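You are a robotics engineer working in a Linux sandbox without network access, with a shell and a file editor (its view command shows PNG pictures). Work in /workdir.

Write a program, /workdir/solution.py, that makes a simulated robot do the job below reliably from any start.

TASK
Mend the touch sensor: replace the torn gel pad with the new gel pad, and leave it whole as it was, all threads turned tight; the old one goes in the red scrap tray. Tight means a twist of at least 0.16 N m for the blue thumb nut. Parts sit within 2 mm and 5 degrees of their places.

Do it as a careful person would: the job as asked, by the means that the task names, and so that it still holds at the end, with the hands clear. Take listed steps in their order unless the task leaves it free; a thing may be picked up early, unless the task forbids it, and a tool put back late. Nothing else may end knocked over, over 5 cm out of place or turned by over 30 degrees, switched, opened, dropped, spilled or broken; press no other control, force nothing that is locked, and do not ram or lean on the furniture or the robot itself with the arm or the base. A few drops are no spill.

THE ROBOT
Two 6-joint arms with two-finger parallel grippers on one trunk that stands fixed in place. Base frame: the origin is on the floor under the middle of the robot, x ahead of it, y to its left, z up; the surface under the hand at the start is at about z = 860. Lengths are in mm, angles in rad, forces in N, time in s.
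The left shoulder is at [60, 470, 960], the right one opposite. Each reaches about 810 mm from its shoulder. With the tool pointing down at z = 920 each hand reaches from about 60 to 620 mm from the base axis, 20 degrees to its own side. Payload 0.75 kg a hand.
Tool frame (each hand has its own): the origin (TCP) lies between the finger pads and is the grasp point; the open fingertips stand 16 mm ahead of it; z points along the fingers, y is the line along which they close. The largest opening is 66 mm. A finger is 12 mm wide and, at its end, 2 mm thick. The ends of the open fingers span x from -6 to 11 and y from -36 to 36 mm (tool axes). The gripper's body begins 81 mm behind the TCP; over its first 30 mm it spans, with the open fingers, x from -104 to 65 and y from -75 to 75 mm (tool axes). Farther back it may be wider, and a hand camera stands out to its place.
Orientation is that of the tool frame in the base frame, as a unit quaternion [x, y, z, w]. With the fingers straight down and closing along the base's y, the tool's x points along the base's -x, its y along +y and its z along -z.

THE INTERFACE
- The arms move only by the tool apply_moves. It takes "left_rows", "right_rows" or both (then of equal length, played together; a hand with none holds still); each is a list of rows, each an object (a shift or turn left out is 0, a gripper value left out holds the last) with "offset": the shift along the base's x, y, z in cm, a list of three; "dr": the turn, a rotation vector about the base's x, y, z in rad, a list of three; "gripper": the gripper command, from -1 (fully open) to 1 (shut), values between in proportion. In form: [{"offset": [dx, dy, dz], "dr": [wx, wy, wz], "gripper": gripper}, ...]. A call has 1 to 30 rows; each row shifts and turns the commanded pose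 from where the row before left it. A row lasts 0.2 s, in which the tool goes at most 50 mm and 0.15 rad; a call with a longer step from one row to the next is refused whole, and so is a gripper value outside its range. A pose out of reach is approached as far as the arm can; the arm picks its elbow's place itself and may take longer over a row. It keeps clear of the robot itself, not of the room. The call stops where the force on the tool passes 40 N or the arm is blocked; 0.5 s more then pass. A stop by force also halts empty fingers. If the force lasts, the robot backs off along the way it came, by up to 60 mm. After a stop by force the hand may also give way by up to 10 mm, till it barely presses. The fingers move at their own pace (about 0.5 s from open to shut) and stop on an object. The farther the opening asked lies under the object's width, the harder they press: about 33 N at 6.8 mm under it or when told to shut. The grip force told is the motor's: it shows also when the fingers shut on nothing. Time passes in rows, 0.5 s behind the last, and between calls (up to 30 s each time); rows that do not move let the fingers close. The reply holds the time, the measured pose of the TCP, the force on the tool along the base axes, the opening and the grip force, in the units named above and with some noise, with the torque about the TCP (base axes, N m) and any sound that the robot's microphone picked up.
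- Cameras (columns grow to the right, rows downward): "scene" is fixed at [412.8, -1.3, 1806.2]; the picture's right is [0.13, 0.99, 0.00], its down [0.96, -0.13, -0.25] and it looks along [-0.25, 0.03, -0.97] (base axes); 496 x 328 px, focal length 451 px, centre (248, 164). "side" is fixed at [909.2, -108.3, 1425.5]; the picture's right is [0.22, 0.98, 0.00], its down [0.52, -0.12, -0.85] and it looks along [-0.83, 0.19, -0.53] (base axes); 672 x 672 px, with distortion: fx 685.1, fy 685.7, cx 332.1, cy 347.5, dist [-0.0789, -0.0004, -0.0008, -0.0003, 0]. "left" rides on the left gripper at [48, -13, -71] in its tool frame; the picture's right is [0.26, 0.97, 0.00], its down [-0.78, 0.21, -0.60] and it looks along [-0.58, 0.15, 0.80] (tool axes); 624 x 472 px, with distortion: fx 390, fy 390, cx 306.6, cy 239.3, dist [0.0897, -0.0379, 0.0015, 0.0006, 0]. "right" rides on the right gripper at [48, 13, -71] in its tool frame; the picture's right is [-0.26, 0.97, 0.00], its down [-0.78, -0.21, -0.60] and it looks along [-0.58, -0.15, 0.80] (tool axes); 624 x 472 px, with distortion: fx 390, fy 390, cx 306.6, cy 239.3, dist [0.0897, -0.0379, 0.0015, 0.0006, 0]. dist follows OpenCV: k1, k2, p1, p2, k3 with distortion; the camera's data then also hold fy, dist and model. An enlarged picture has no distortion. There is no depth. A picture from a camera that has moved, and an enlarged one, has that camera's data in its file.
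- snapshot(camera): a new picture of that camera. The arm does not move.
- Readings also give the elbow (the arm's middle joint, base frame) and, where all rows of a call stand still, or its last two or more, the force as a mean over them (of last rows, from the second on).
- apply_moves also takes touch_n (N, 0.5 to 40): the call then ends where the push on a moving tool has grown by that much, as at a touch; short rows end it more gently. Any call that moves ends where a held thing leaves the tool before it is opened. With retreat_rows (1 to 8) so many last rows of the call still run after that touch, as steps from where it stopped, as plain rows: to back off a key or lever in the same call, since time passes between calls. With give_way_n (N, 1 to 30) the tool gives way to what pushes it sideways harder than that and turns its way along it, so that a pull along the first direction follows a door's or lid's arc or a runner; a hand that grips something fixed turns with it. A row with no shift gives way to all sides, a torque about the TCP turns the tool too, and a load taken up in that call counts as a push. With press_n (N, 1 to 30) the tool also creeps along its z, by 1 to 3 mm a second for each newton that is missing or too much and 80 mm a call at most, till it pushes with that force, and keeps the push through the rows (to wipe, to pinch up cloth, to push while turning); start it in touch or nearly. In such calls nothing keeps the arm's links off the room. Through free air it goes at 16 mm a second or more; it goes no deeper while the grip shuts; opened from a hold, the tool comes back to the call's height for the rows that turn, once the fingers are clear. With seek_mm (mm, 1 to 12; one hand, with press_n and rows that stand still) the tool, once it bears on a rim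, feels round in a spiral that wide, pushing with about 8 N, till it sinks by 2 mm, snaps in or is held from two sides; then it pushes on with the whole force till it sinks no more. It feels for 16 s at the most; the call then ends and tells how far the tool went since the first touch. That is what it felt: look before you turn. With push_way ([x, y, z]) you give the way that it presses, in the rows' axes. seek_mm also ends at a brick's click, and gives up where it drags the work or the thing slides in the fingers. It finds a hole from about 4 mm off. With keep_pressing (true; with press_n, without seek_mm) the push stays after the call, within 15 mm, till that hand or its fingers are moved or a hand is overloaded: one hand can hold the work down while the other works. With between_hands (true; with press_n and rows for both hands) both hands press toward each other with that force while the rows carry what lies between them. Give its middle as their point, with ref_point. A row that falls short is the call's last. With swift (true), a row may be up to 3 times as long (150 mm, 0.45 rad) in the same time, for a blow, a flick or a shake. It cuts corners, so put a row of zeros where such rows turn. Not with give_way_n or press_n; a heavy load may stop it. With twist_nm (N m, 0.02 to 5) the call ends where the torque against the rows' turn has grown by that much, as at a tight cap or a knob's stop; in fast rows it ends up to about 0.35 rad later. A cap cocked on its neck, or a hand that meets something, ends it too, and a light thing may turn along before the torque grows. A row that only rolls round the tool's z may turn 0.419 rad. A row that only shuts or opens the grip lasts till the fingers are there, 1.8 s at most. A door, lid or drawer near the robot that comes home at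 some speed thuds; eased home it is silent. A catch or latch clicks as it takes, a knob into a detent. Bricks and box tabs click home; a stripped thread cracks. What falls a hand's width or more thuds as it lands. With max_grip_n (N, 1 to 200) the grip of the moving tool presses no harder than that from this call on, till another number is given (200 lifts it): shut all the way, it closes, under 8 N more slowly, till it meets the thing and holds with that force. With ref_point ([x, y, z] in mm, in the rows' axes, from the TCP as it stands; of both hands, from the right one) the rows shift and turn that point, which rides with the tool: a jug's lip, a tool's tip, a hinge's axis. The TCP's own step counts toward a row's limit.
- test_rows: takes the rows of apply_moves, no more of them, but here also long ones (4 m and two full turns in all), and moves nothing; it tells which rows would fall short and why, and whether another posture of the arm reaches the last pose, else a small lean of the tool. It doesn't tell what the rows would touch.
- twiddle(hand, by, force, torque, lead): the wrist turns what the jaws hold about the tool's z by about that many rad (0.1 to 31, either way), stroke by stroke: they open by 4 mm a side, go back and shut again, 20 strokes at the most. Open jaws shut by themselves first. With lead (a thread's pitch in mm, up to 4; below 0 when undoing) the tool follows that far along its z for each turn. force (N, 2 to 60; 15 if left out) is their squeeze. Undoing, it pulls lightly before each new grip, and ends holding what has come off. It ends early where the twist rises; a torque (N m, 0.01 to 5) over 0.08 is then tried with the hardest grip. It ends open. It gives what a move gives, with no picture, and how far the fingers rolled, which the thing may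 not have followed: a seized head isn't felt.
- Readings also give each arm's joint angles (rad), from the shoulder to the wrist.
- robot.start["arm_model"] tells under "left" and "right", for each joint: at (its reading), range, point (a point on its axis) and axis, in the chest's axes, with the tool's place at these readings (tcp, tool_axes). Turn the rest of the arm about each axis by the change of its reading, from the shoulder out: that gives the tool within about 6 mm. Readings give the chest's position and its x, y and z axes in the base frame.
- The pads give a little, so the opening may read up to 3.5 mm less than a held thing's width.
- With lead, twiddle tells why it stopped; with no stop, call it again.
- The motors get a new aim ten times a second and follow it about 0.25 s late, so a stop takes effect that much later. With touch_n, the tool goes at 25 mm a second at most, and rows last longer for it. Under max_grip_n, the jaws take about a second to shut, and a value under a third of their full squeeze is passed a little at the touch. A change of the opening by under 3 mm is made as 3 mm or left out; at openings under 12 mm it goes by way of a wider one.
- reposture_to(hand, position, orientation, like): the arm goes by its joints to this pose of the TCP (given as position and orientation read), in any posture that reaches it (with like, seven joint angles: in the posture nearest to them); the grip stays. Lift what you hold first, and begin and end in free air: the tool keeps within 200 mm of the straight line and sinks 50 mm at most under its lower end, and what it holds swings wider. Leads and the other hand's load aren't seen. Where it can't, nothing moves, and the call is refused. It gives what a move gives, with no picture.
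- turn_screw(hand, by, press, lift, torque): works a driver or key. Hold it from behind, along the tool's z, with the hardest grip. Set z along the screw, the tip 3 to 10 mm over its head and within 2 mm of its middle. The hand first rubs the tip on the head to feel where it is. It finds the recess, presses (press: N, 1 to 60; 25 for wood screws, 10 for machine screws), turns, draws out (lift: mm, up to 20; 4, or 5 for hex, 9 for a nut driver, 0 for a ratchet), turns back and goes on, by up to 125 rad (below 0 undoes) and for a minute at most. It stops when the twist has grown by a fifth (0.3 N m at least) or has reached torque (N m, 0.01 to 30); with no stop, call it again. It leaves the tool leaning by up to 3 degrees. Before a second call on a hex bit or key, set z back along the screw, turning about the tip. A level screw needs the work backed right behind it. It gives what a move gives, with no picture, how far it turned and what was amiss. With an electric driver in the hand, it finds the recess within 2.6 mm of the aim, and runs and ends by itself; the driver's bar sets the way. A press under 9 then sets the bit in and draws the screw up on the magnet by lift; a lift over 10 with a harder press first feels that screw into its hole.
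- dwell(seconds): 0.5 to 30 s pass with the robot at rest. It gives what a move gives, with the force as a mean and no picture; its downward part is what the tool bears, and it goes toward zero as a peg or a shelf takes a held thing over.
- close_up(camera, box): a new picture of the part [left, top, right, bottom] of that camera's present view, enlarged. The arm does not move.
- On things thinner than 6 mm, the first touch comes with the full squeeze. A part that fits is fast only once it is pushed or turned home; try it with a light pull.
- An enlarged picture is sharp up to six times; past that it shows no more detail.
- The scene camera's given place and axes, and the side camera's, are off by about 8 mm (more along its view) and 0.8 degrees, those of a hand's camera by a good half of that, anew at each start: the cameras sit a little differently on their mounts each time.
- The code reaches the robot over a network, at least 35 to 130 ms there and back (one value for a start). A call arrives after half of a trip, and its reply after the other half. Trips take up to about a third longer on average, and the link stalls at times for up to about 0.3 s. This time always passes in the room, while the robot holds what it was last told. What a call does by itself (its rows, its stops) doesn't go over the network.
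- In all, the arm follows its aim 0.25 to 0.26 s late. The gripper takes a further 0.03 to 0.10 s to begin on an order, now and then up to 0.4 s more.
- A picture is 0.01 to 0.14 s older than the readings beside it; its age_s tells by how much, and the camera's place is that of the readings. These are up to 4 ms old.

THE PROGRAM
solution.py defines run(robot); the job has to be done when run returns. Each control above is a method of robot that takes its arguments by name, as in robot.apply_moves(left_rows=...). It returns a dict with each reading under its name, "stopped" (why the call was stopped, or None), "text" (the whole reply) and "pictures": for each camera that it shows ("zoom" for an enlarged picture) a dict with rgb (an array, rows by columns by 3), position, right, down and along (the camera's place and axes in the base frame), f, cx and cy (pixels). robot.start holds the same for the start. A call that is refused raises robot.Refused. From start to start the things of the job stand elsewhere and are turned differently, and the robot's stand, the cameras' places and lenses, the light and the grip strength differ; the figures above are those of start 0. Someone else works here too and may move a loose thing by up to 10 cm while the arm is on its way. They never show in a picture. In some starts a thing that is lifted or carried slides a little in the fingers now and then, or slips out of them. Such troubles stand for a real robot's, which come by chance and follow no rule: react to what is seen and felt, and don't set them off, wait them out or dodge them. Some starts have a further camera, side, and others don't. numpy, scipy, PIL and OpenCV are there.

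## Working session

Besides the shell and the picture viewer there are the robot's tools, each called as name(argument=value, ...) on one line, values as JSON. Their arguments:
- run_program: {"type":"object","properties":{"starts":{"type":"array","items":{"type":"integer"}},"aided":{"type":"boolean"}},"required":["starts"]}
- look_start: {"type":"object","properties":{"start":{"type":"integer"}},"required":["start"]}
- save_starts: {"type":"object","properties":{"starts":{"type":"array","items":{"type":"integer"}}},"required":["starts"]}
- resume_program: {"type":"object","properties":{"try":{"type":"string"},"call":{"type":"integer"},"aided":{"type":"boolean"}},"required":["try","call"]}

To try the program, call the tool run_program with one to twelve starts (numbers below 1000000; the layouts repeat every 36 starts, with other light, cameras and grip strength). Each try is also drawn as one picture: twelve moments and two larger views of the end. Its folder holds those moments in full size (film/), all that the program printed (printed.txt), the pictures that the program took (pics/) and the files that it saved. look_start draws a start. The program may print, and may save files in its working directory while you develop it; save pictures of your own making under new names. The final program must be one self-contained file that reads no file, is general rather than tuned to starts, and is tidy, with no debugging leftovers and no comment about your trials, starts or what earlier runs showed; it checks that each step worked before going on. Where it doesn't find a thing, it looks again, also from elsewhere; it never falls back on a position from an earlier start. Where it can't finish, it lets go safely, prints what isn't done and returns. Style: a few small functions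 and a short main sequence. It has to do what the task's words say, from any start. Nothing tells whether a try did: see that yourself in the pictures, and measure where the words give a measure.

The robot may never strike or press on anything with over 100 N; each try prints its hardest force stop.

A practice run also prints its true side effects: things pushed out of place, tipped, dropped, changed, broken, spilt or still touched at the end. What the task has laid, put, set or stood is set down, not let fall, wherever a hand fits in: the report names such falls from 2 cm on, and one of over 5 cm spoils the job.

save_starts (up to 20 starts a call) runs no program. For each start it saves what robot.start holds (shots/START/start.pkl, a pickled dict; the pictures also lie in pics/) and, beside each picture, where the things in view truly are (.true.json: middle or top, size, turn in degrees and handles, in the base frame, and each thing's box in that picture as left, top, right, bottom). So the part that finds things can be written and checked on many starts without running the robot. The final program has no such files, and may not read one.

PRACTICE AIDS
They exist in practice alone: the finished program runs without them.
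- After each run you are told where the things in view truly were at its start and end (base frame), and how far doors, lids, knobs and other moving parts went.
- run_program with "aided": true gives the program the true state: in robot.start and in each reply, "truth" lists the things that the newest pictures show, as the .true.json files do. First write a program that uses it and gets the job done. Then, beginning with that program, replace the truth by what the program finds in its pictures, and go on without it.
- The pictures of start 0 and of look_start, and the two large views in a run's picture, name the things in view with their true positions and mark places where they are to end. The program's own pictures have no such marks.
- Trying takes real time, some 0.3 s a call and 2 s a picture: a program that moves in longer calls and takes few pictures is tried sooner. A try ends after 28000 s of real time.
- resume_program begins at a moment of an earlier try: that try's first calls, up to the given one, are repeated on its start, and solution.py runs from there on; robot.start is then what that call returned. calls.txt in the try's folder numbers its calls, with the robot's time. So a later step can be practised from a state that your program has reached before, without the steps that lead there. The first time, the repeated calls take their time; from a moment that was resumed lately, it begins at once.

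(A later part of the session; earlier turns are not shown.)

View /workdir/m_scene0.png

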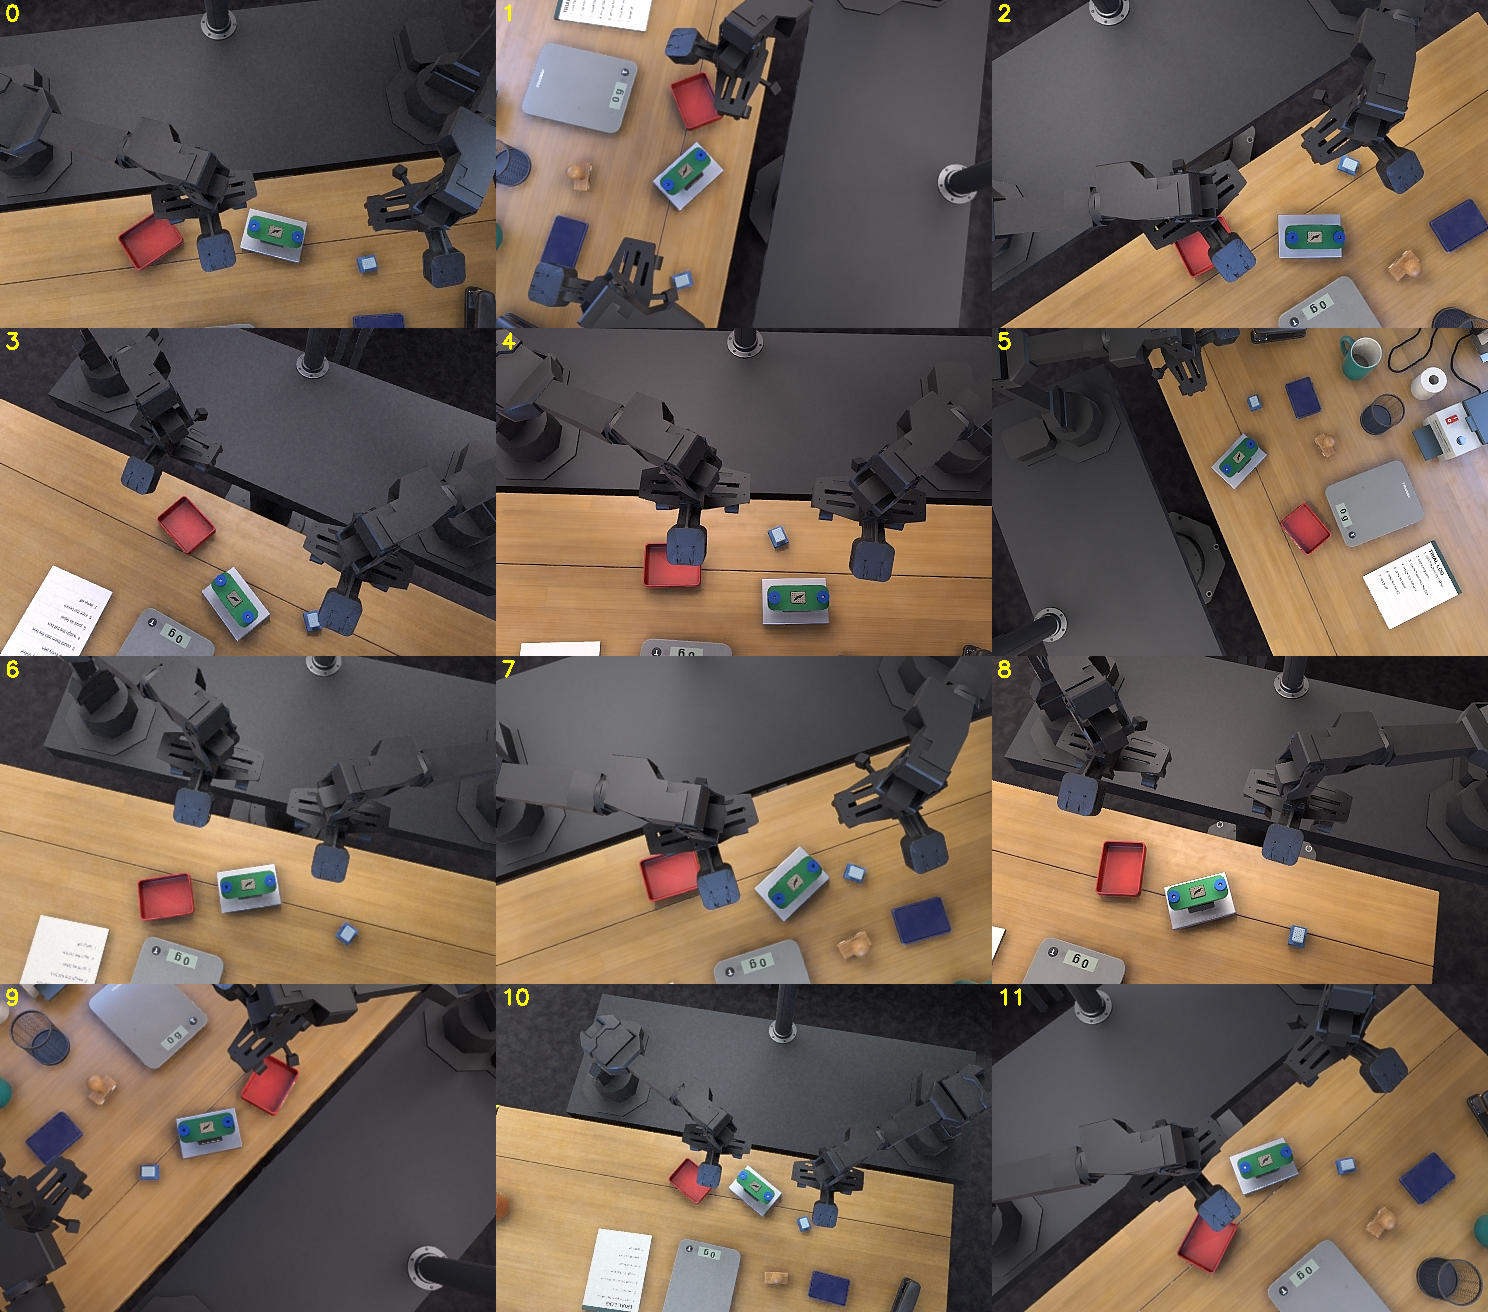

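View /workdir/m_scene2.png

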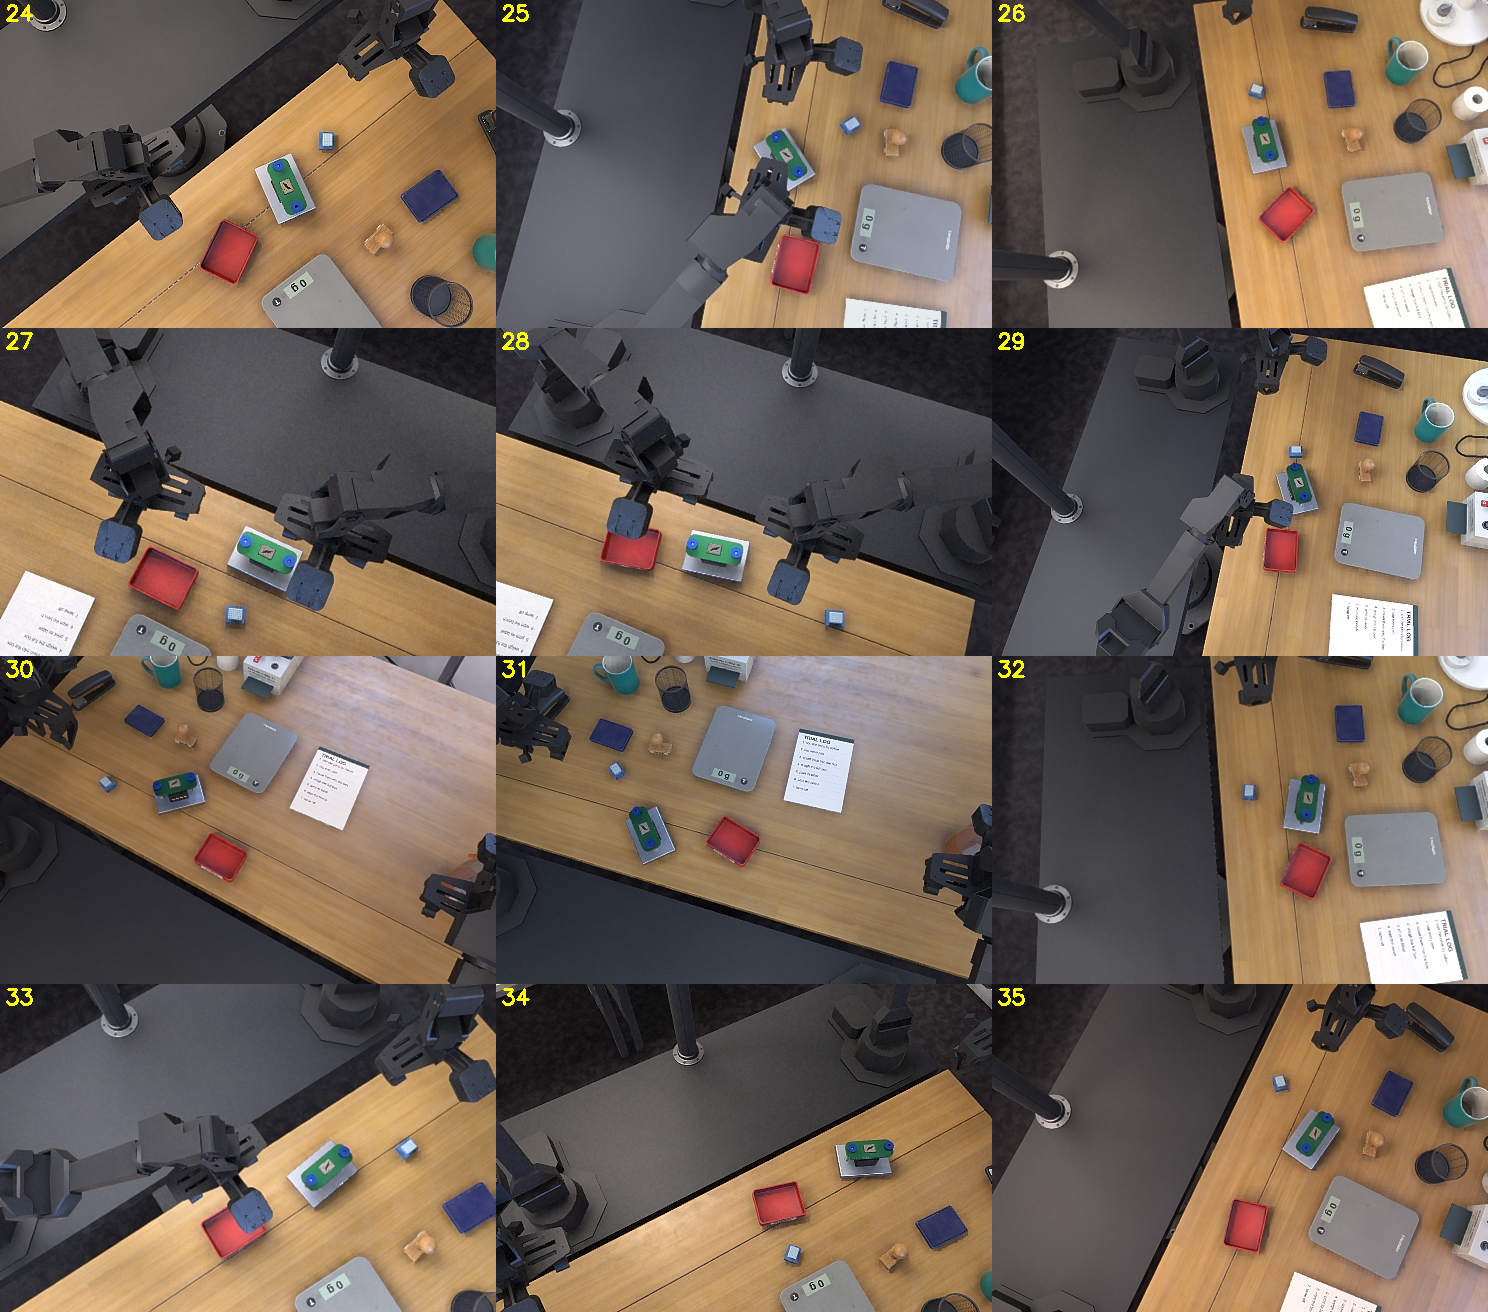

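```bash
cd /workdir; cat > solution.py <<'E'
import numpy as np, cv2, time
from scipy.spatial.transform import Rotation as Rot
def save(n,p): cv2.imwrite(n+'.png',p['rgb'][:,:,::-1])
def run(robot):
    s=robot.start
    print([k for k in s], dir(robot))
    print(s.get('truth'))
    r=robot.close_up(camera='side',box=[295,390,425,520]); print(r['text']); print({k:v for k,v in r['pictures']['zoom'].items() if k!='rgb'}, r['pictures']['zoom']['rgb'].shape)
    r=robot.close_up(camera='side',box=[490,450,570,530])
    # right arm away
    r=robot.apply_moves(right_rows=[{'offset':[0,-3,0]}]*8); print(r['text'], list(r['pictures']))
    r=robot.apply_moves(left_rows=[{'offset':[-0.12,-1.91,-0.6]}]*10); print(r['text'], list(r['pictures']))
    print(r.keys())
    r=robot.snapshot(camera='left'); print(r['text'])
    r=robot.apply_moves(left_rows=[{'offset':[0,0,-1]}]*5); print(r['text'], list(r['pictures']))
    r=robot.snapshot(camera='left'); print(r['text'])
    print(r.get('truth'))
    r=robot.close_up(camera='left',box=[156,60,456,287])
    r=robot.apply_moves(left_rows=[{'offset':[0.82,1.82,0]}]*10); print(r['text'], list(r['pictures']))
    r=robot.apply_moves(left_rows=[{'offset':[0,0,-1]}]*6); print(r['text'], list(r['pictures']))
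    r=robot.snapshot(camera='left'); print(r['text'])
    r=robot.close_up(camera='left',box=[206,100,406,251])
    r=robot.apply_moves(left_rows=[{'gripper':1}]); print(r['text'], list(r['pictures']))
    r=robot.snapshot(camera='left'); print(r['text'])
E
```

```text
(no output)
```

run_program(starts=[0], aided=true)

```text
start 0: the program ran to its end; ended at 12 s after 14 calls; force stops 0; side effects: none; picture: runs/003_start0/film.png
truly, at the start (base frame, mm): sensor body middle [323.0, 59.0, 900.0], turned -112.0 degrees; gel pad middle [405.0, 241.0, 873.0], turned -85.0 degrees; bezel middle [323.0, 59.0, 930.0], turned -112.0 degrees; blue thumb nut middle [338.0, 99.0, 940.0], turned -112.0 degrees; blue thumb nut middle [307.0, 19.0, 940.0], turned -112.0 degrees; torn gel pad middle [323.0, 59.0, 923.0], turned -112.0 degrees; red scrap tray top [298.0, -195.0, 864.0], turned -63.0 degrees; scrap tray middle [298.0, -195.0, 873.0], turned -63.0 degrees; ink pad middle [540.0, 240.0, 866.0], turned -94.0 degrees; kitchen scale tare button middle [507.0, -142.0, 879.0], slid to -0.0 (shut 0.0, open 2.0); rubber stamp middle [540.0, 100.0, 899.0], turned -82.0 degrees; stapler arm middle [551.0, 430.0, 901.0], turned to -0.0 degrees (shut 0.0, open 9.0); stapler middle [550.0, 430.0, 876.0], turned -15.0 degrees; kitchen scale middle [595.0, -90.0, 869.0], turned -92.0 degrees; mug middle [700.0, 280.0, 907.0], turned 110.0 degrees; pen pot middle [695.0, 110.0, 909.0], turned -90.0 degrees
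truly, at the end (base frame, mm): sensor body middle [323.0, 59.0, 900.0], turned -112.0 degrees; gel pad middle [405.0, 241.0, 873.0], turned -85.0 degrees; bezel middle [323.0, 59.0, 930.0], turned -112.0 degrees; blue thumb nut middle [338.0, 99.0, 940.0], turned -112.0 degrees; blue thumb nut middle [307.0, 19.0, 940.0], turned -112.0 degrees; torn gel pad middle [323.0, 59.0, 923.0], turned -112.0 degrees; red scrap tray top [298.0, -195.0, 864.0], turned -63.0 degrees; ink pad middle [540.0, 240.0, 866.0], turned -94.0 degrees; rubber stamp middle [540.0, 100.0, 899.0], turned -82.0 degrees; stapler arm middle [551.0, 430.0, 901.0], turned to -0.0 degrees (shut 0.0, open 9.0); scrap tray middle [298.0, -195.0, 873.0], turned -63.0 degrees; stapler middle [550.0, 430.0, 876.0], turned -15.0 degrees; pen pot middle [695.0, 110.0, 909.0], turned -90.0 degrees; kitchen scale tare button middle [507.0, -142.0, 879.0], slid to -0.0 (shut 0.0, open 2.0); kitchen scale middle [595.0, -90.0, 869.0], turned -92.0 degrees; notepad middle [600.0, -320.0, 864.0], turned -87.0 degrees
truly, parts that move: kitchen scale tare button slides from 0 (shut) to 2 (open) mm: -0 at the start, -0 to -0 on the way, -0 at the end; stapler arm turns from 0 (shut) to 9 (open) degrees: -0 at the start, -0 to -0 on the way, -0 at the end
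 9.0]}]
t: 9.3
left_position: [405.1, 240.9, 966.9]
left_orientation: [-0.001, 1.0, 0.009, -0.011]
left_contact_force: [5.5, -2.4, 1.1]
left_wrist_torque: [0.12, 0.11, -0.01]
left_gripper_width: 66.0
left_finger_force: 0.1
left_joint angles: [0.586, 0.236, 0.0, 1.574, -0.002, 1.358, 0.588]
left_elbow: [167.1, 399.0, 1237.8]
right_position: [280.3, -300.2, 1086.5]
right_orientation: [-0.003, 1.0, -0.004, -0.008]
right_contact_force: [1.5, 2.5, 0.9]
right_wrist_torque: [-0.01, 0.02, -0.03]
right_gripper_width: 66.0
right_finger_force: 0.2
right_joint angles: [0.654, -0.253, 0.0, 1.754, 0.003, 1.658, 0.648]
right_elbow: [46.1, -481.1, 1265.0]
left joints allow a turn about the tool's z of: [3.491, -2.443]
chest position: [-0.1, 0.0, 959.9]
chest axes: [[1.0, 0.0, 0.0], [0.0, 1.0, 0.0], [0.0, 0.0, 1.0]] []
t: 11.1
left_position: [404.1, 241.8, 918.1]
left_orientation: [0.0, 1.0, 0.002, -0.001]
left_contact_force: [-0.9, -0.1, 2.1]
left_wrist_torque: [0.13, 0.07, -0.02]
left_gripper_width: 66.0
left_finger_force: 0.1
left_joint angles: [0.586, 0.269, 0.0, 1.698, -0.002, 1.18, 0.586]
left_elbow: [173.9, 393.9, 1232.9]
right_position: [280.2, -300.3, 1086.5]
right_orientation: [-0.003, 1.0, -0.004, -0.008]
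right_contact_force: [1.5, 0.4, 1.4]
right_wrist_torque: [0.01, 0.04, 0.0]
right_gripper_width: 66.0
right_finger_force: 0.1
right_joint angles: [0.654, -0.253, 0.0, 1.756, 0.003, 1.658, 0.648]
right_elbow: [46.1, -481.1, 1265.0]
left joints allow a turn about the tool's z of: [3.491, -2.443]
chest position: [-0.1, 0.0, 959.9]
chest axes: [[1.0, 0.0, 0.0], [0.0, 1.0, 0.0], [0.0, 0.0, 1.0]] []
taken
t: 12.4
left_position: [403.7, 241.4, 916.2]
left_orientation: [0.001, 1.0, 0.001, -0.003]
left_contact_force: [-0.5, -0.4, 1.6]
left_mean force: [0.31, -0.31, 1.61]
left_wrist_torque: [0.05, 0.03, 0.0]
left_gripper_width: 0.0
left_finger_force: 25.9
left_joint angles: [0.586, 0.272, 0.0, 1.7, 0.003, 1.176, 0.583]
left_elbow: [175.1, 393.9, 1233.1]
right_position: [280.2, -300.4, 1086.4]
right_orientation: [-0.003, 1.0, -0.004, -0.008]
right_contact_force: [1.1, 1.4, 1.1]
right_mean force: [1.74, 1.6, 1.05]
right_wrist_torque: [-0.01, 0.02, 0.0]
right_gripper_width: 66.0
right_finger_force: 0.1
right_joint angles: [0.654, -0.255, 0.0, 1.756, 0.003, 1.658, 0.648]
right_elbow: [46.1, -481.1, 1265.0]
left joints allow a turn about the tool's z of: [3.491, -2.443]
chest position: [-0.1, 0.0, 959.9]
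chest axes: [[1.0, 0.0, 0.0], [0.0, 1.0, 0.0], [0.0, 0.0, 1.0]] []
taken
```

```bash
cd /workdir/runs/003_start0; ls . pics film; cat calls.txt; grep -E "^(t:|left_pos|left_orient|left_contact|\[|\{|dict)" printed.txt | cut -c1-700
```

```text
.:
calls.txt
film
film.png
pics
printed.txt
solution.py

film:
00_0s.png
01_0s.png
02_7s.png
03_7s.png
04_7s.png
05_7s.png
06_12s.png
07_12s.png
08_12s.png
09_12s.png
10_12s.png
11_12s.png

pics:
000_left.json
000_left.png
000_right.json
000_right.png
000_scene.json
000_scene.png
000_side.json
000_side.png
001_zoom.json
001_zoom.png
002_zoom.json
002_zoom.png
005_left.json
005_left.png
008_left.json
008_left.png
009_zoom.json
009_zoom.png
012_left.json
012_left.png
013_zoom.json
013_zoom.png
016_left.json
016_left.png
1 0.1 s close_up
2 0.2 s close_up
3 2.3 s apply_moves
4 4.9 s apply_moves
5 5.0 s snapshot
6 6.5 s apply_moves
7 6.7 s snapshot
8 6.7 s close_up
9 9.3 s apply_moves
10 11.1 s apply_moves
11 11.1 s snapshot
12 11.2 s close_up
13 12.4 s apply_moves
14 12.4 s snapshot
['stopped', 'text', 't', 'left_position', 'left_orientation', 'left_contact_force', 'left_wrist_torque', 'left_gripper_width', 'left_finger_force', 'left_joint angles', 'left_elbow', 'right_position', 'right_orientation', 'right_contact_force', 'right_wrist_torque', 'right_gripper_width', 'right_finger_force', 'right_joint angles', 'right_elbow', 'chest position', 'chest axes', 'truth', 'pictures', 'arm_model'] ['Refused', '__class__', '__delattr__', '__dict__', '__dir__', '__doc__', '__eq__', '__firstlineno__', '__format__', '__ge__', '__getattr__', '__getattribute__', '__getstate__', '__gt__', '__hash__', '__init__', '__init_subclass__', '__le__', '__lt__', '__module__', '__ne__', '__new__
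[{'name': 'sensor body', 'centre': [323.0, 59.0, 900.0], 'size': [125.0, 85.0, 81.0], 'yaw': -112.0, 'tilt': 0, 'foot_top_z': [860.0, 941.0]}, {'name': 'gel pad', 'centre': [405.0, 241.0, 873.0], 'size': [36.0, 30.0, 27.0], 'yaw': -85.0, 'tilt': 0, 'foot_top_z': [860.0, 887.0]}, {'name': 'bezel', 'centre': [323.0, 59.0, 930.0], 'size': [110.0, 44.0, 8.0], 'yaw': -112.0, 'tilt': 0, 'foot_top_z': [926.0, 934.0]}, {'name': 'blue thumb nut', 'centre': [338.0, 99.0, 940.0], 'size': [22.0, 22.0, 13.0], 'yaw': -112.0, 'tilt': 0, 'foot_top_z': [934.0, 947.0]}, {'name': 'blue thumb nut', 'centre': [307.0, 19.0, 940.0], 'size': [22.0, 22.0, 13.0], 'yaw': -112.0, 'tilt': 0, 'foot_top_z': [934.0, 947.0]
{'position': array([ 909.2, -108.3, 1425.5]), 'right': array([0.2187, 0.9758, 0.    ]), 'down': array([ 0.5192, -0.1164, -0.8467]), 'along': array([-0.8262,  0.1852, -0.5321]), 'f': 3511.5, 'cx': 191.8, 'cy': -218.0, 'age_s': 0.042} (672, 672, 3)
t: 2.3
left_position: [334.9, 250.1, 1083.2]
left_orientation: [0.001, 1.0, 0.004, -0.005]
left_contact_force: [0.5, -0.7, 0.2]
t: 4.9
left_position: [321.8, 59.9, 1019.6]
left_orientation: [0.003, 1.0, 0.006, -0.003]
left_contact_force: [-3.4, 5.1, -2.2]
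dict_keys(['stopped', 'text', 't', 'left_position', 'left_orientation', 'left_contact_force', 'left_wrist_torque', 'left_gripper_width', 'left_finger_force', 'left_joint angles', 'left_elbow', 'right_position', 'right_orientation', 'right_contact_force', 'right_wrist_torque', 'right_gripper_width', 'right_finger_force', 'right_joint angles', 'right_elbow', "left joints allow a turn about the tool's z of", 'chest position', 'chest axes', 'truth', 'pictures'])
t: 6.5
left_position: [322.5, 59.2, 975.7]
left_orientation: [0.002, 1.0, 0.003, -0.001]
left_contact_force: [0.7, -0.5, 1.9]
[{'name': 'sensor body', 'centre': [323.0, 59.0, 900.0], 'size': [125.0, 85.0, 81.0], 'yaw': -112.0, 'tilt': 0, 'foot_top_z': [860.0, 941.0]}, {'name': 'gel pad', 'centre': [405.0, 241.0, 873.0], 'size': [36.0, 30.0, 27.0], 'yaw': -85.0, 'tilt': 0, 'foot_top_z': [860.0, 887.0]}, {'name': 'bezel', 'centre': [323.0, 59.0, 930.0], 'size': [110.0, 44.0, 8.0], 'yaw': -112.0, 'tilt': 0, 'foot_top_z': [926.0, 934.0]}, {'name': 'blue thumb nut', 'centre': [338.0, 99.0, 940.0], 'size': [22.0, 22.0, 13.0], 'yaw': -112.0, 'tilt': 0, 'foot_top_z': [934.0, 947.0]}, {'name': 'blue thumb nut', 'centre': [307.0, 19.0, 940.0], 'size': [22.0, 22.0, 13.0], 'yaw': -112.0, 'tilt': 0, 'foot_top_z': [934.0, 947.0]
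t: 9.3
left_position: [405.1, 240.9, 966.9]
left_orientation: [-0.001, 1.0, 0.009, -0.011]
left_contact_force: [5.5, -2.4, 1.1]
t: 11.1
left_position: [404.1, 241.8, 918.1]
left_orientation: [0.0, 1.0, 0.002, -0.001]
left_contact_force: [-0.9, -0.1, 2.1]
t: 12.4
left_position: [403.7, 241.4, 916.2]
left_orientation: [0.001, 1.0, 0.001, -0.003]
left_contact_force: [-0.5, -0.4, 1.6]
```

View /workdir/runs/003_start0/pics/001_zoom.png

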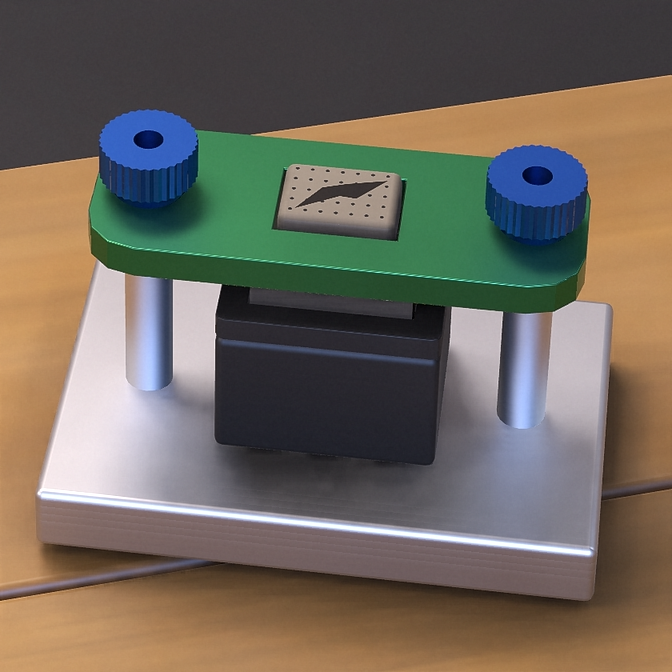

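```bash
cd /workdir; cat > tile.py <<'E'
import sys,cv2,numpy as np
def tile(files,out,cols=2,w=624,h=472):
    ims=[]
    for f in files:
        im=cv2.imread(f) if isinstance(f,str) else f
        s=min(w/im.shape[1],h/im.shape[0]); im=cv2.resize(im,None,fx=s,fy=s,interpolation=cv2.INTER_AREA if s<1 else cv2.INTER_CUBIC)
        c=np.zeros((h,w,3),np.uint8); c[:im.shape[0],:im.shape[1]]=im[:h,:w]
        if isinstance(f,str): cv2.putText(c,f.split('/')[-1][:-4],(4,16),0,0.5,(0,255,255),1)
        ims.append(c)
    while len(ims)%cols: ims.append(np.zeros((h,w,3),np.uint8))
    cv2.imwrite(out,np.vstack([np.hstack(ims[i:i+cols]) for i in range(0,len(ims),cols)]))
if __name__=='__main__':
    cols=int(sys.argv[1]); w=int(sys.argv[2])
    tile(sys.argv[3:],'/workdir/t.png',cols,w,int(w*472/624))
E
cd runs/003_start0/pics; python3 /workdir/tile.py 2 624 002_zoom.png 005_left.png 008_left.png 009_zoom.png 012_left.png 016_left.png
```

```text
(no output)
```

View /workdir/t.png

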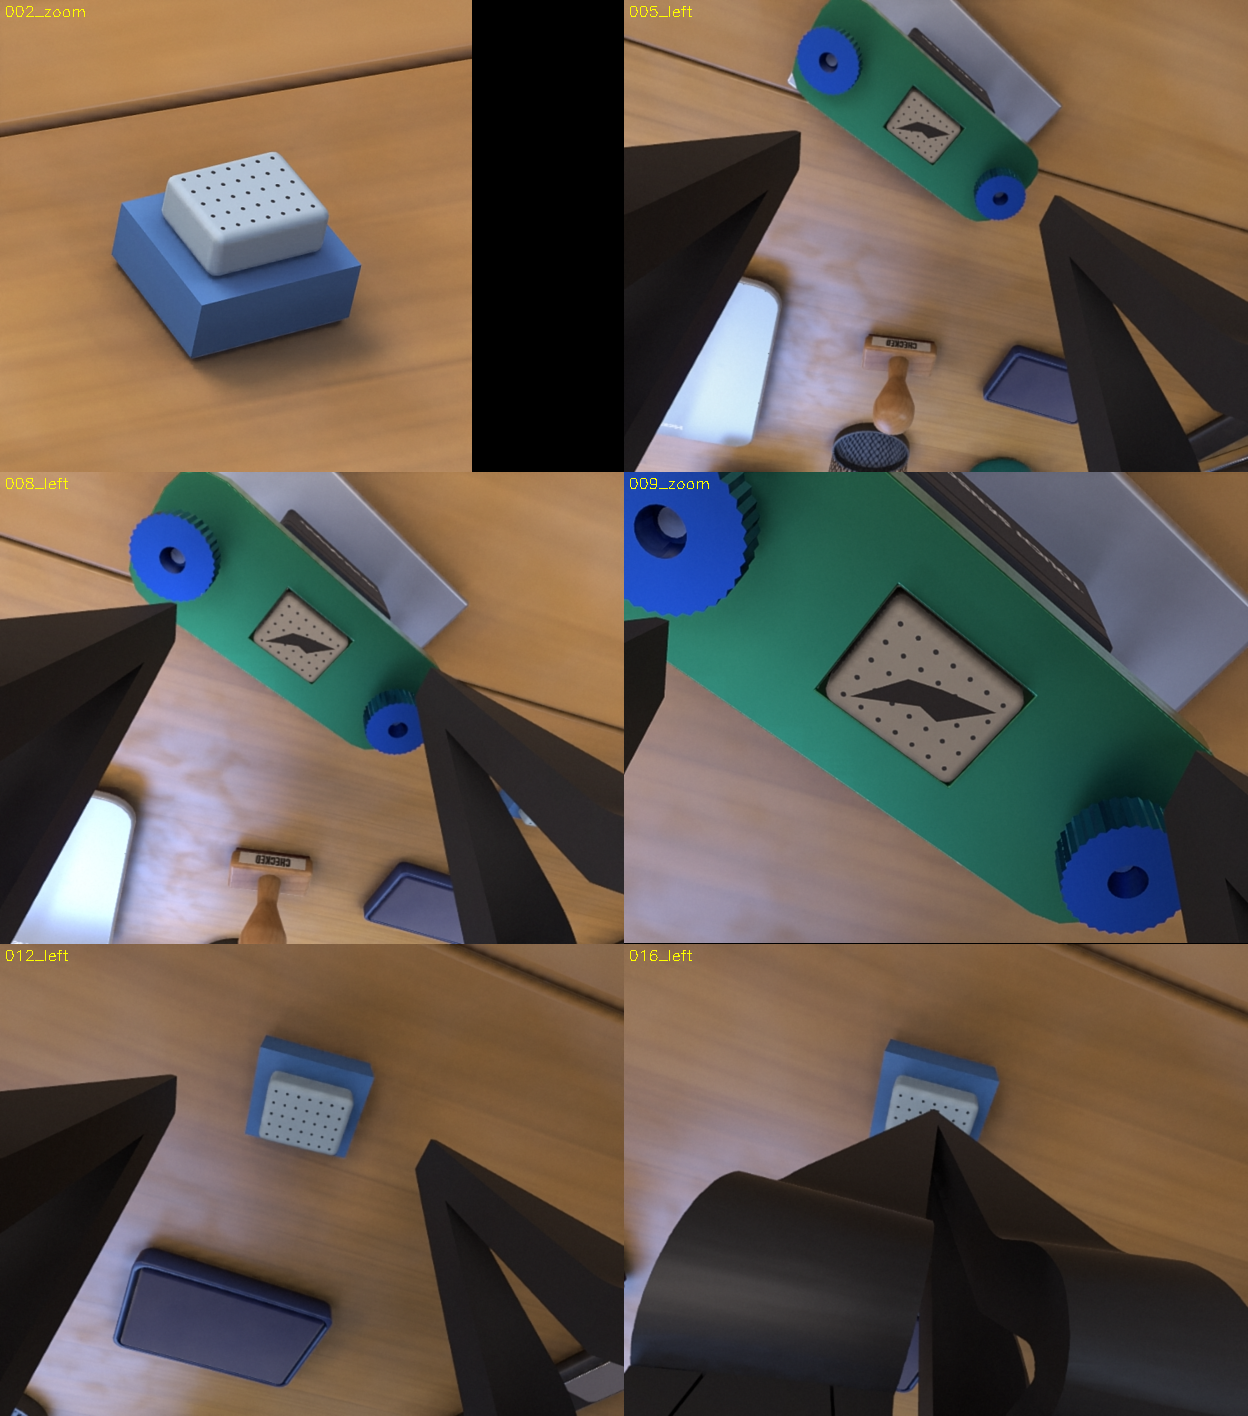

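```bash
cd /workdir; cat > reach.py <<'E'
import json,pickle,glob,numpy as np
for i in range(36):
    s=pickle.load(open(f'shots/{i}/start.pkl','rb'))
    th={}
    for f in glob.glob(f'shots/{i}/pics/*.true.json'):
        for t in json.load(open(f))['things']:
            th.setdefault(t['name'],t)
    b=th['sensor body']; c=np.array(b['centre'][:2]); a=np.radians(b['yaw']); u=np.array([np.cos(a),np.sin(a)])
    tray=th.get('scrap tray',{}).get('centre') or th.get('red scrap tray',{}).get('top')
    o=f'{i:2d} '
    for h in ['left','right']:
        sh=np.array(s['arm_model'][h]['point'][1][:2])
        d=lambda p: int(np.linalg.norm(np.array(p[:2])-sh))
        o+=f"{h} {sh} nuts {d(c+43*u)} {d(c-43*u)} mid {d(c)} pad {d(th['gel pad']['centre'])} tray {d(tray) if tray else None} | "
    print(o,tray)
E
python3 reach.py; python3 -c "
import json
for i in (5,26,30): print([ (t['name'],t.get('centre') or t.get('top')) for t in json.load(open(f'/workdir/shots/{i}/pics/000_scene.true.json'))['things']])"
```

```text
 0 left [ 60. 470.] nuts 514 464 mid 487 pad 414 tray 706 | right [  60. -470.] nuts 547 633 mid 590 pad 790 tray 363 |  [298.0, -195.0, 873.0]
 1 left [ 60. 470.] nuts 492 470 mid 479 pad 316 tray 624 | right [  60. -470.] nuts 611 696 mid 653 pad 833 tray 526 |  [390.0, -60.0, 873.0]
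 2 left [ 60. 470.] nuts 556 537 mid 545 pad 393 tray 638 | right [  60. -470.] nuts 623 709 mid 666 pad 758 tray 462 |  [342.0, -103.0, 873.0]
 3 left [ 60. 470.] nuts 555 530 mid 541 pad 416 tray 619 | right [  60. -470.] nuts 641 726 mid 684 pad 802 tray 483 |  [346.0, -80.0, 873.0]
 4 left [ 60. 470.] nuts 529 466 mid 497 pad 447 tray 660 | right [  60. -470.] nuts 642 714 mid 677 pad 593 tray 446 |  [344.0, -126.0, 873.0]
 5 left [ 60. 470.] nuts 427 468 mid 446 pad 475 tray 669 | right [  60. -470.] nuts 723 791 mid 757 pad 918 tray 624 |  [504.0, -31.0, 864.0]
 6 left [ 60. 470.] nuts 651 566 mid 609 pad 474 tray 779 | right [  60. -470.] nuts 520 562 mid 540 pad 743 tray 470 |  [449.0, -205.0, 873.0]
 7 left [ 60. 470.] nuts 593 510 mid 551 pad 475 tray 700 | right [  60. -470.] nuts 573 620 mid 596 pad 713 tray 364 |  [294.0, -190.0, 873.0]
 8 left [ 60. 470.] nuts 669 583 mid 626 pad 483 tray 765 | right [  60. -470.] nuts 515 545 mid 528 pad 704 tray 395 |  [373.0, -229.0, 873.0]
 9 left [ 60. 470.] nuts 454 424 mid 437 pad 356 tray 570 | right [  60. -470.] nuts 590 674 mid 632 pad 776 tray 477 |  [290.0, -52.0, 873.0]
10 left [ 60. 470.] nuts 556 512 mid 533 pad 456 tray 696 | right [  60. -470.] nuts 497 583 mid 540 pad 701 tray 396 |  [324.0, -174.0, 873.0]
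11 left [ 60. 470.] nuts 536 486 mid 510 pad 493 tray 692 | right [  60. -470.] nuts 546 631 mid 588 pad 760 tray 460 |  [383.0, -142.0, 873.0]
12 left [ 60. 470.] nuts 517 474 mid 494 pad 370 tray 628 | right [  60. -470.] nuts 701 780 mid 741 pad 845 tray 648 |  [492.0, 14.0, 873.0]
13 left [ 60. 470.] nuts 565 481 mid 523 pad 471 tray 663 | right [  60. -470.] nuts 726 747 mid 735 pad 840 tray 524 |  [419.0, -88.0, 873.0]
14 left [ 60. 470.] nuts 662 610 mid 635 pad 549 tray 826 | right [  60. -470.] nuts 496 576 mid 536 pad 658 tray 421 |  [431.0, -269.0, 873.0]
15 left [ 60. 470.] nuts 516 432 mid 474 pad 371 tray 591 | right [  60. -470.] nuts 624 676 mid 649 pad 802 tray 496 |  [332.0, -55.0, 873.0]
16 left [ 60. 470.] nuts 567 485 mid 526 pad 483 tray 649 | right [  60. -470.] nuts 680 672 mid 674 pad 825 tray 526 |  [411.0, -77.0, 873.0]
17 left [ 60. 470.] nuts 571 487 mid 529 pad 458 tray 745 | right [  60. -470.] nuts 611 621 mid 614 pad 738 tray 421 |  [384.0, -201.0, 873.0]
18 left [ 60. 470.] nuts 564 478 mid 521 pad 448 tray 716 | right [  60. -470.] nuts 517 566 mid 541 pad 689 tray 354 |  [297.0, -206.0, 873.0]
19 left [ 60. 470.] nuts 491 490 mid 489 pad 386 tray 658 | right [  60. -470.] nuts 701 786 mid 743 pad 935 tray 570 |  [454.0, -57.0, 873.0]
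20 left [ 60. 470.] nuts 601 534 mid 567 pad 482 tray 687 | right [  60. -470.] nuts 645 707 mid 676 pad 765 tray 524 |  [436.0, -105.0, 873.0]
21 left [ 60. 470.] nuts 610 528 mid 569 pad 475 tray 720 | right [  60. -470.] nuts 621 665 mid 642 pad 750 tray 491 |  [431.0, -148.0, 873.0]
22 left [ 60. 470.] nuts 544 460 mid 502 pad 379 tray 706 | right [  60. -470.] nuts 619 664 mid 640 pad 714 tray 451 |  [385.0, -157.0, 873.0]
23 left [ 60. 470.] nuts 527 542 mid 533 pad 401 tray 678 | right [  60. -470.] nuts 624 703 mid 663 pad 885 tray 445 |  [358.0, -139.0, 873.0]
24 left [ 60. 470.] nuts 526 448 mid 487 pad 396 tray 626 | right [  60. -470.] nuts 752 729 mid 740 pad 846 tray 619 |  [469.0, -5.0, 873.0]
25 left [ 60. 470.] nuts 561 477 mid 519 pad 518 tray 740 | right [  60. -470.] nuts 531 562 mid 545 pad 705 tray 410 |  [371.0, -202.0, 873.0]
26 left [ 60. 470.] nuts 397 333 mid 364 pad 287 tray 515 | right [  60. -470.] nuts 695 773 mid 733 pad 876 tray 583 |  [344.0, 40.0, 864.0]
27 left [ 60. 470.] nuts 547 472 mid 509 pad 583 tray 707 | right [  60. -470.] nuts 501 579 mid 540 pad 593 tray 473 |  [406.0, -147.0, 873.0]
28 left [ 60. 470.] nuts 589 507 mid 548 pad 357 tray 723 | right [  60. -470.] nuts 469 539 mid 503 pad 759 tray 388 |  [338.0, -198.0, 873.0]
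29 left [ 60. 470.] nuts 512 433 mid 473 pad 385 tray 590 | right [  60. -470.] nuts 692 742 mid 716 pad 816 tray 564 |  [395.0, -16.0, 873.0]
30 left [ 60. 470.] nuts 481 395 mid 438 pad 281 tray 532 | right [  60. -470.] nuts 708 735 mid 720 pad 868 tray 508 |  [284.0, -13.0, 864.0]
31 left [ 60. 470.] nuts 417 409 mid 411 pad 427 tray 605 | right [  60. -470.] nuts 619 696 mid 657 pad 847 tray 499 |  [349.0, -62.0, 864.0]
32 left [ 60. 470.] nuts 466 427 mid 445 pad 321 tray 550 | right [  60. -470.] nuts 690 774 mid 732 pad 726 tray 590 |  [383.0, 24.0, 864.0]
33 left [ 60. 470.] nuts 456 390 mid 422 pad 376 tray 588 | right [  60. -470.] nuts 677 750 mid 713 pad 900 tray 522 |  [355.0, -39.0, 873.0]
34 left [ 60. 470.] nuts 367 338 mid 350 pad 633 tray 545 | right [  60. -470.] nuts 698 784 mid 741 pad 560 tray 520 |  [311.0, -14.0, 864.0]
35 left [ 60. 470.] nuts 457 418 mid 436 pad 278 tray 596 | right [  60. -470.] nuts 710 792 mid 751 pad 796 tray 503 |  [344.0, -54.0, 864.0]
[('sensor body', [415.0, 199.0, 900.0]), ('gel pad', [514.0, 328.0, 873.0]), ('bezel', [415.0, 199.0, 930.0]), ('blue thumb nut', [454.0, 216.0, 940.0]), ('blue thumb nut', [375.0, 182.0, 940.0]), ('torn gel pad', [415.0, 199.0, 923.0]), ('red scrap tray', [504.0, -31.0, 864.0]), ('spray trigger', [593.0, -612.0, 1060.0]), ('spray head', [593.0, -636.0, 988.0]), ('stapler arm', [651.0, 480.0, 901.0]), ('ink pad', [640.0, 290.0, 866.0]), ('stapler', [650.0, 480.0, 876.0]), ('spray bottle', [593.0, -650.0, 959.0]), ('rubber stamp', [640.0, 150.0, 899.0])]
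[('sensor body', [321.0, 216.0, 900.0]), ('gel pad', [328.0, 365.0, 873.0]), ('bezel', [321.0, 216.0, 930.0]), ('blue thumb nut', [317.0, 259.0, 940.0]), ('blue thumb nut', [324.0, 173.0, 940.0]), ('torn gel pad', [321.0, 216.0, 923.0]), ('red scrap tray', [344.0, 40.0, 864.0]), ('spray trigger', [493.0, -562.0, 1060.0]), ('spray head', [493.0, -586.0, 988.0]), ('spray bottle', [493.0, -600.0, 959.0]), ('stapler arm', [551.0, 530.0, 901.0]), ('ink pad', [540.0, 340.0, 866.0]), ('stapler', [550.0, 530.0, 876.0]), ('rubber stamp', [540.0, 200.0, 899.0])]
[('sensor body', [383.0, 174.0, 900.0]), ('gel pad', [319.0, 359.0, 873.0]), ('bezel', [383.0, 174.0, 930.0]), ('blue thumb nut', [353.0, 205.0, 940.0]), ('blue thumb nut', [413.0, 143.0, 940.0]), ('torn gel pad', [383.0, 174.0, 923.0]), ('red scrap tray', [284.0, -13.0, 864.0]), ('spray head', [493.0, -536.0, 988.0]), ('spray trigger', [493.0, -512.0, 1060.0]), ('spray bottle', [493.0, -550.0, 959.0]), ('rubber stamp', [540.0, 250.0, 899.0]), ('ink pad', [540.0, 390.0, 866.0])]
```

```bash
mkdir -p /workdir/dev; cd /workdir/dev; cat > xlib.py <<'E'
import numpy as np, cv2, time, pickle
from scipy.spatial.transform import Rotation as Rot
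np.set_printoptions(precision=2,suppress=True,linewidth=200)
DOWN=np.diag([-1.,1.,-1.])
def Rz(a): return Rot.from_rotvec([0,0,a]).as_matrix()
def rv(R): return Rot.from_matrix(R).as_rotvec()
def Rv(v): return Rot.from_rotvec(v).as_matrix()
class Arm:
    def __init__(s,robot,side):
        s.robot=robot; s.side=side; s.take(robot.start); s.cp=s.p.copy(); s.cR=s.R.copy(); s.n=0
    def take(s,r):
        s.r=r; s.p=np.array(r[s.side+'_position']); s.R=Rot.from_quat(r[s.side+'_orientation']).as_matrix()
        s.f=np.array(r[s.side+'_contact_force']); s.tq=np.array(r[s.side+'_wrist_torque']); s.w=r[s.side+'_gripper_width']; s.q=np.array(r[s.side+'_joint angles'])
        return r
    def rows(s,rows,**k):
        return s.take(s.robot.apply_moves(**{s.side+'_rows':rows},**k))
    def go(s,p,R=None,step=20,still=0,g=None,**k):
        R=s.cR if R is None else R
        d=np.array(p,float)-s.cp; w=rv(R@s.cR.T)
        n=int(max(1,np.ceil(np.linalg.norm(d)/step),np.ceil(np.linalg.norm(w)/0.14)))
        row={'offset':list(d/n/10),'dr':list(w/n)}
        if g is not None: row['gripper']=g
        rows=[row]*n+[{'offset':[0,0,0]}]*still
        for i in range(0,len(rows),30): r=s.rows(rows[i:i+30],**k)
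        s.cp=np.array(p,float); s.cR=R
        return r
    def show(s,t=''):
        print(t,'t',s.r['t'],'p',s.p,'err',s.p-s.cp,'rot',np.degrees(rv(s.R@s.cR.T)),'f',s.f,'tq',s.tq,'w',s.w,'gf',s.r[s.side+'_finger_force'],s.r['stopped'] or '')
    def snap(s,name,cam=None,box=None):
        r=s.robot.snapshot(camera=cam or s.side) if box is None else s.robot.close_up(camera=cam or s.side,box=box)
        pic=list(r['pictures'].values())[0]
        pickle.dump({'pic':pic,'r':{k:v for k,v in s.r.items() if k not in('pictures',)},'r2':{k:v for k,v in r.items() if k not in('pictures',)},'cp':s.cp,'cR':s.cR},open(name+'.pkl','wb'))
        cv2.imwrite(name+'.png',pic['rgb'][:,:,::-1])
        return r
def thing(r,name): return [t for t in r['truth'] if t['name']==name]
E
cat > e1.py <<'E'
def run(robot):
    L=Arm(robot,'left'); Rr=Arm(robot,'right')
    Rr.go(Rr.p+[0,-240,0])
    b=thing(robot.start,'sensor body')[0]; c=np.array(b['centre']); a=np.radians(b['yaw']+90)
    R0=Rz(a)@DOWN
    top=np.array([c[0],c[1],0])
    ex=Rz(a)[:,0]
    L.go(top+[0,0,1000]-ex*20,R0); L.show('a'); L.snap('v0')
    for i in range(12):
        L.go(L.cp+[1,0,0]); L.show('x+')
        if i%3==2: L.snap(f'x{i}')
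    for i in range(12):
        L.go(L.cp+[-1,0,0]); L.show('x-')
        if i%3==2: L.snap(f'xb{i}')
    for i in range(8):
        L.go(L.cp+[0,0,1]); L.show('z+')
    L.snap('zu')
    for i in range(12):
        L.go(L.cp+[0,0,-1]); L.show('z-')
    L.snap('zd')
    for i in range(3):
        L.take(robot.dwell(seconds=1)); L.show('dwell')
    for k,da in enumerate([0.8,1.57,-0.8,-1.57]):
        L.go(top+[0,0,1000]-Rz(a+da)[:,0]*20,Rz(da)@R0); L.show('r'); L.snap(f'r{k}')
    L.go(top+[0,0,1000]-ex*20,R0); L.show('a'); L.snap('v1')
    L.snap('v1z0',box=[100,60,308,217]); L.snap('v1z1',box=[210,90,418,247]);L.snap('v1z2',box=[300,110,508,267])
    # push test
    L.go(top+[0,0,1000]+Rz(a)[:,1]*80,R0,g=1); 
    L.go(top+[0,0,935]+Rz(a)[:,1]*80,R0,g=1); L.show('pre')
    for i in range(10):
        L.go(L.cp-Rz(a)[:,1]*5); L.show('push'); print(thing(robot.snapshot(camera='side'),'sensor body'))
        if L.r['stopped']: break
E
cat xlib.py e1.py > ../solution.py
```

```text
(no output)
```

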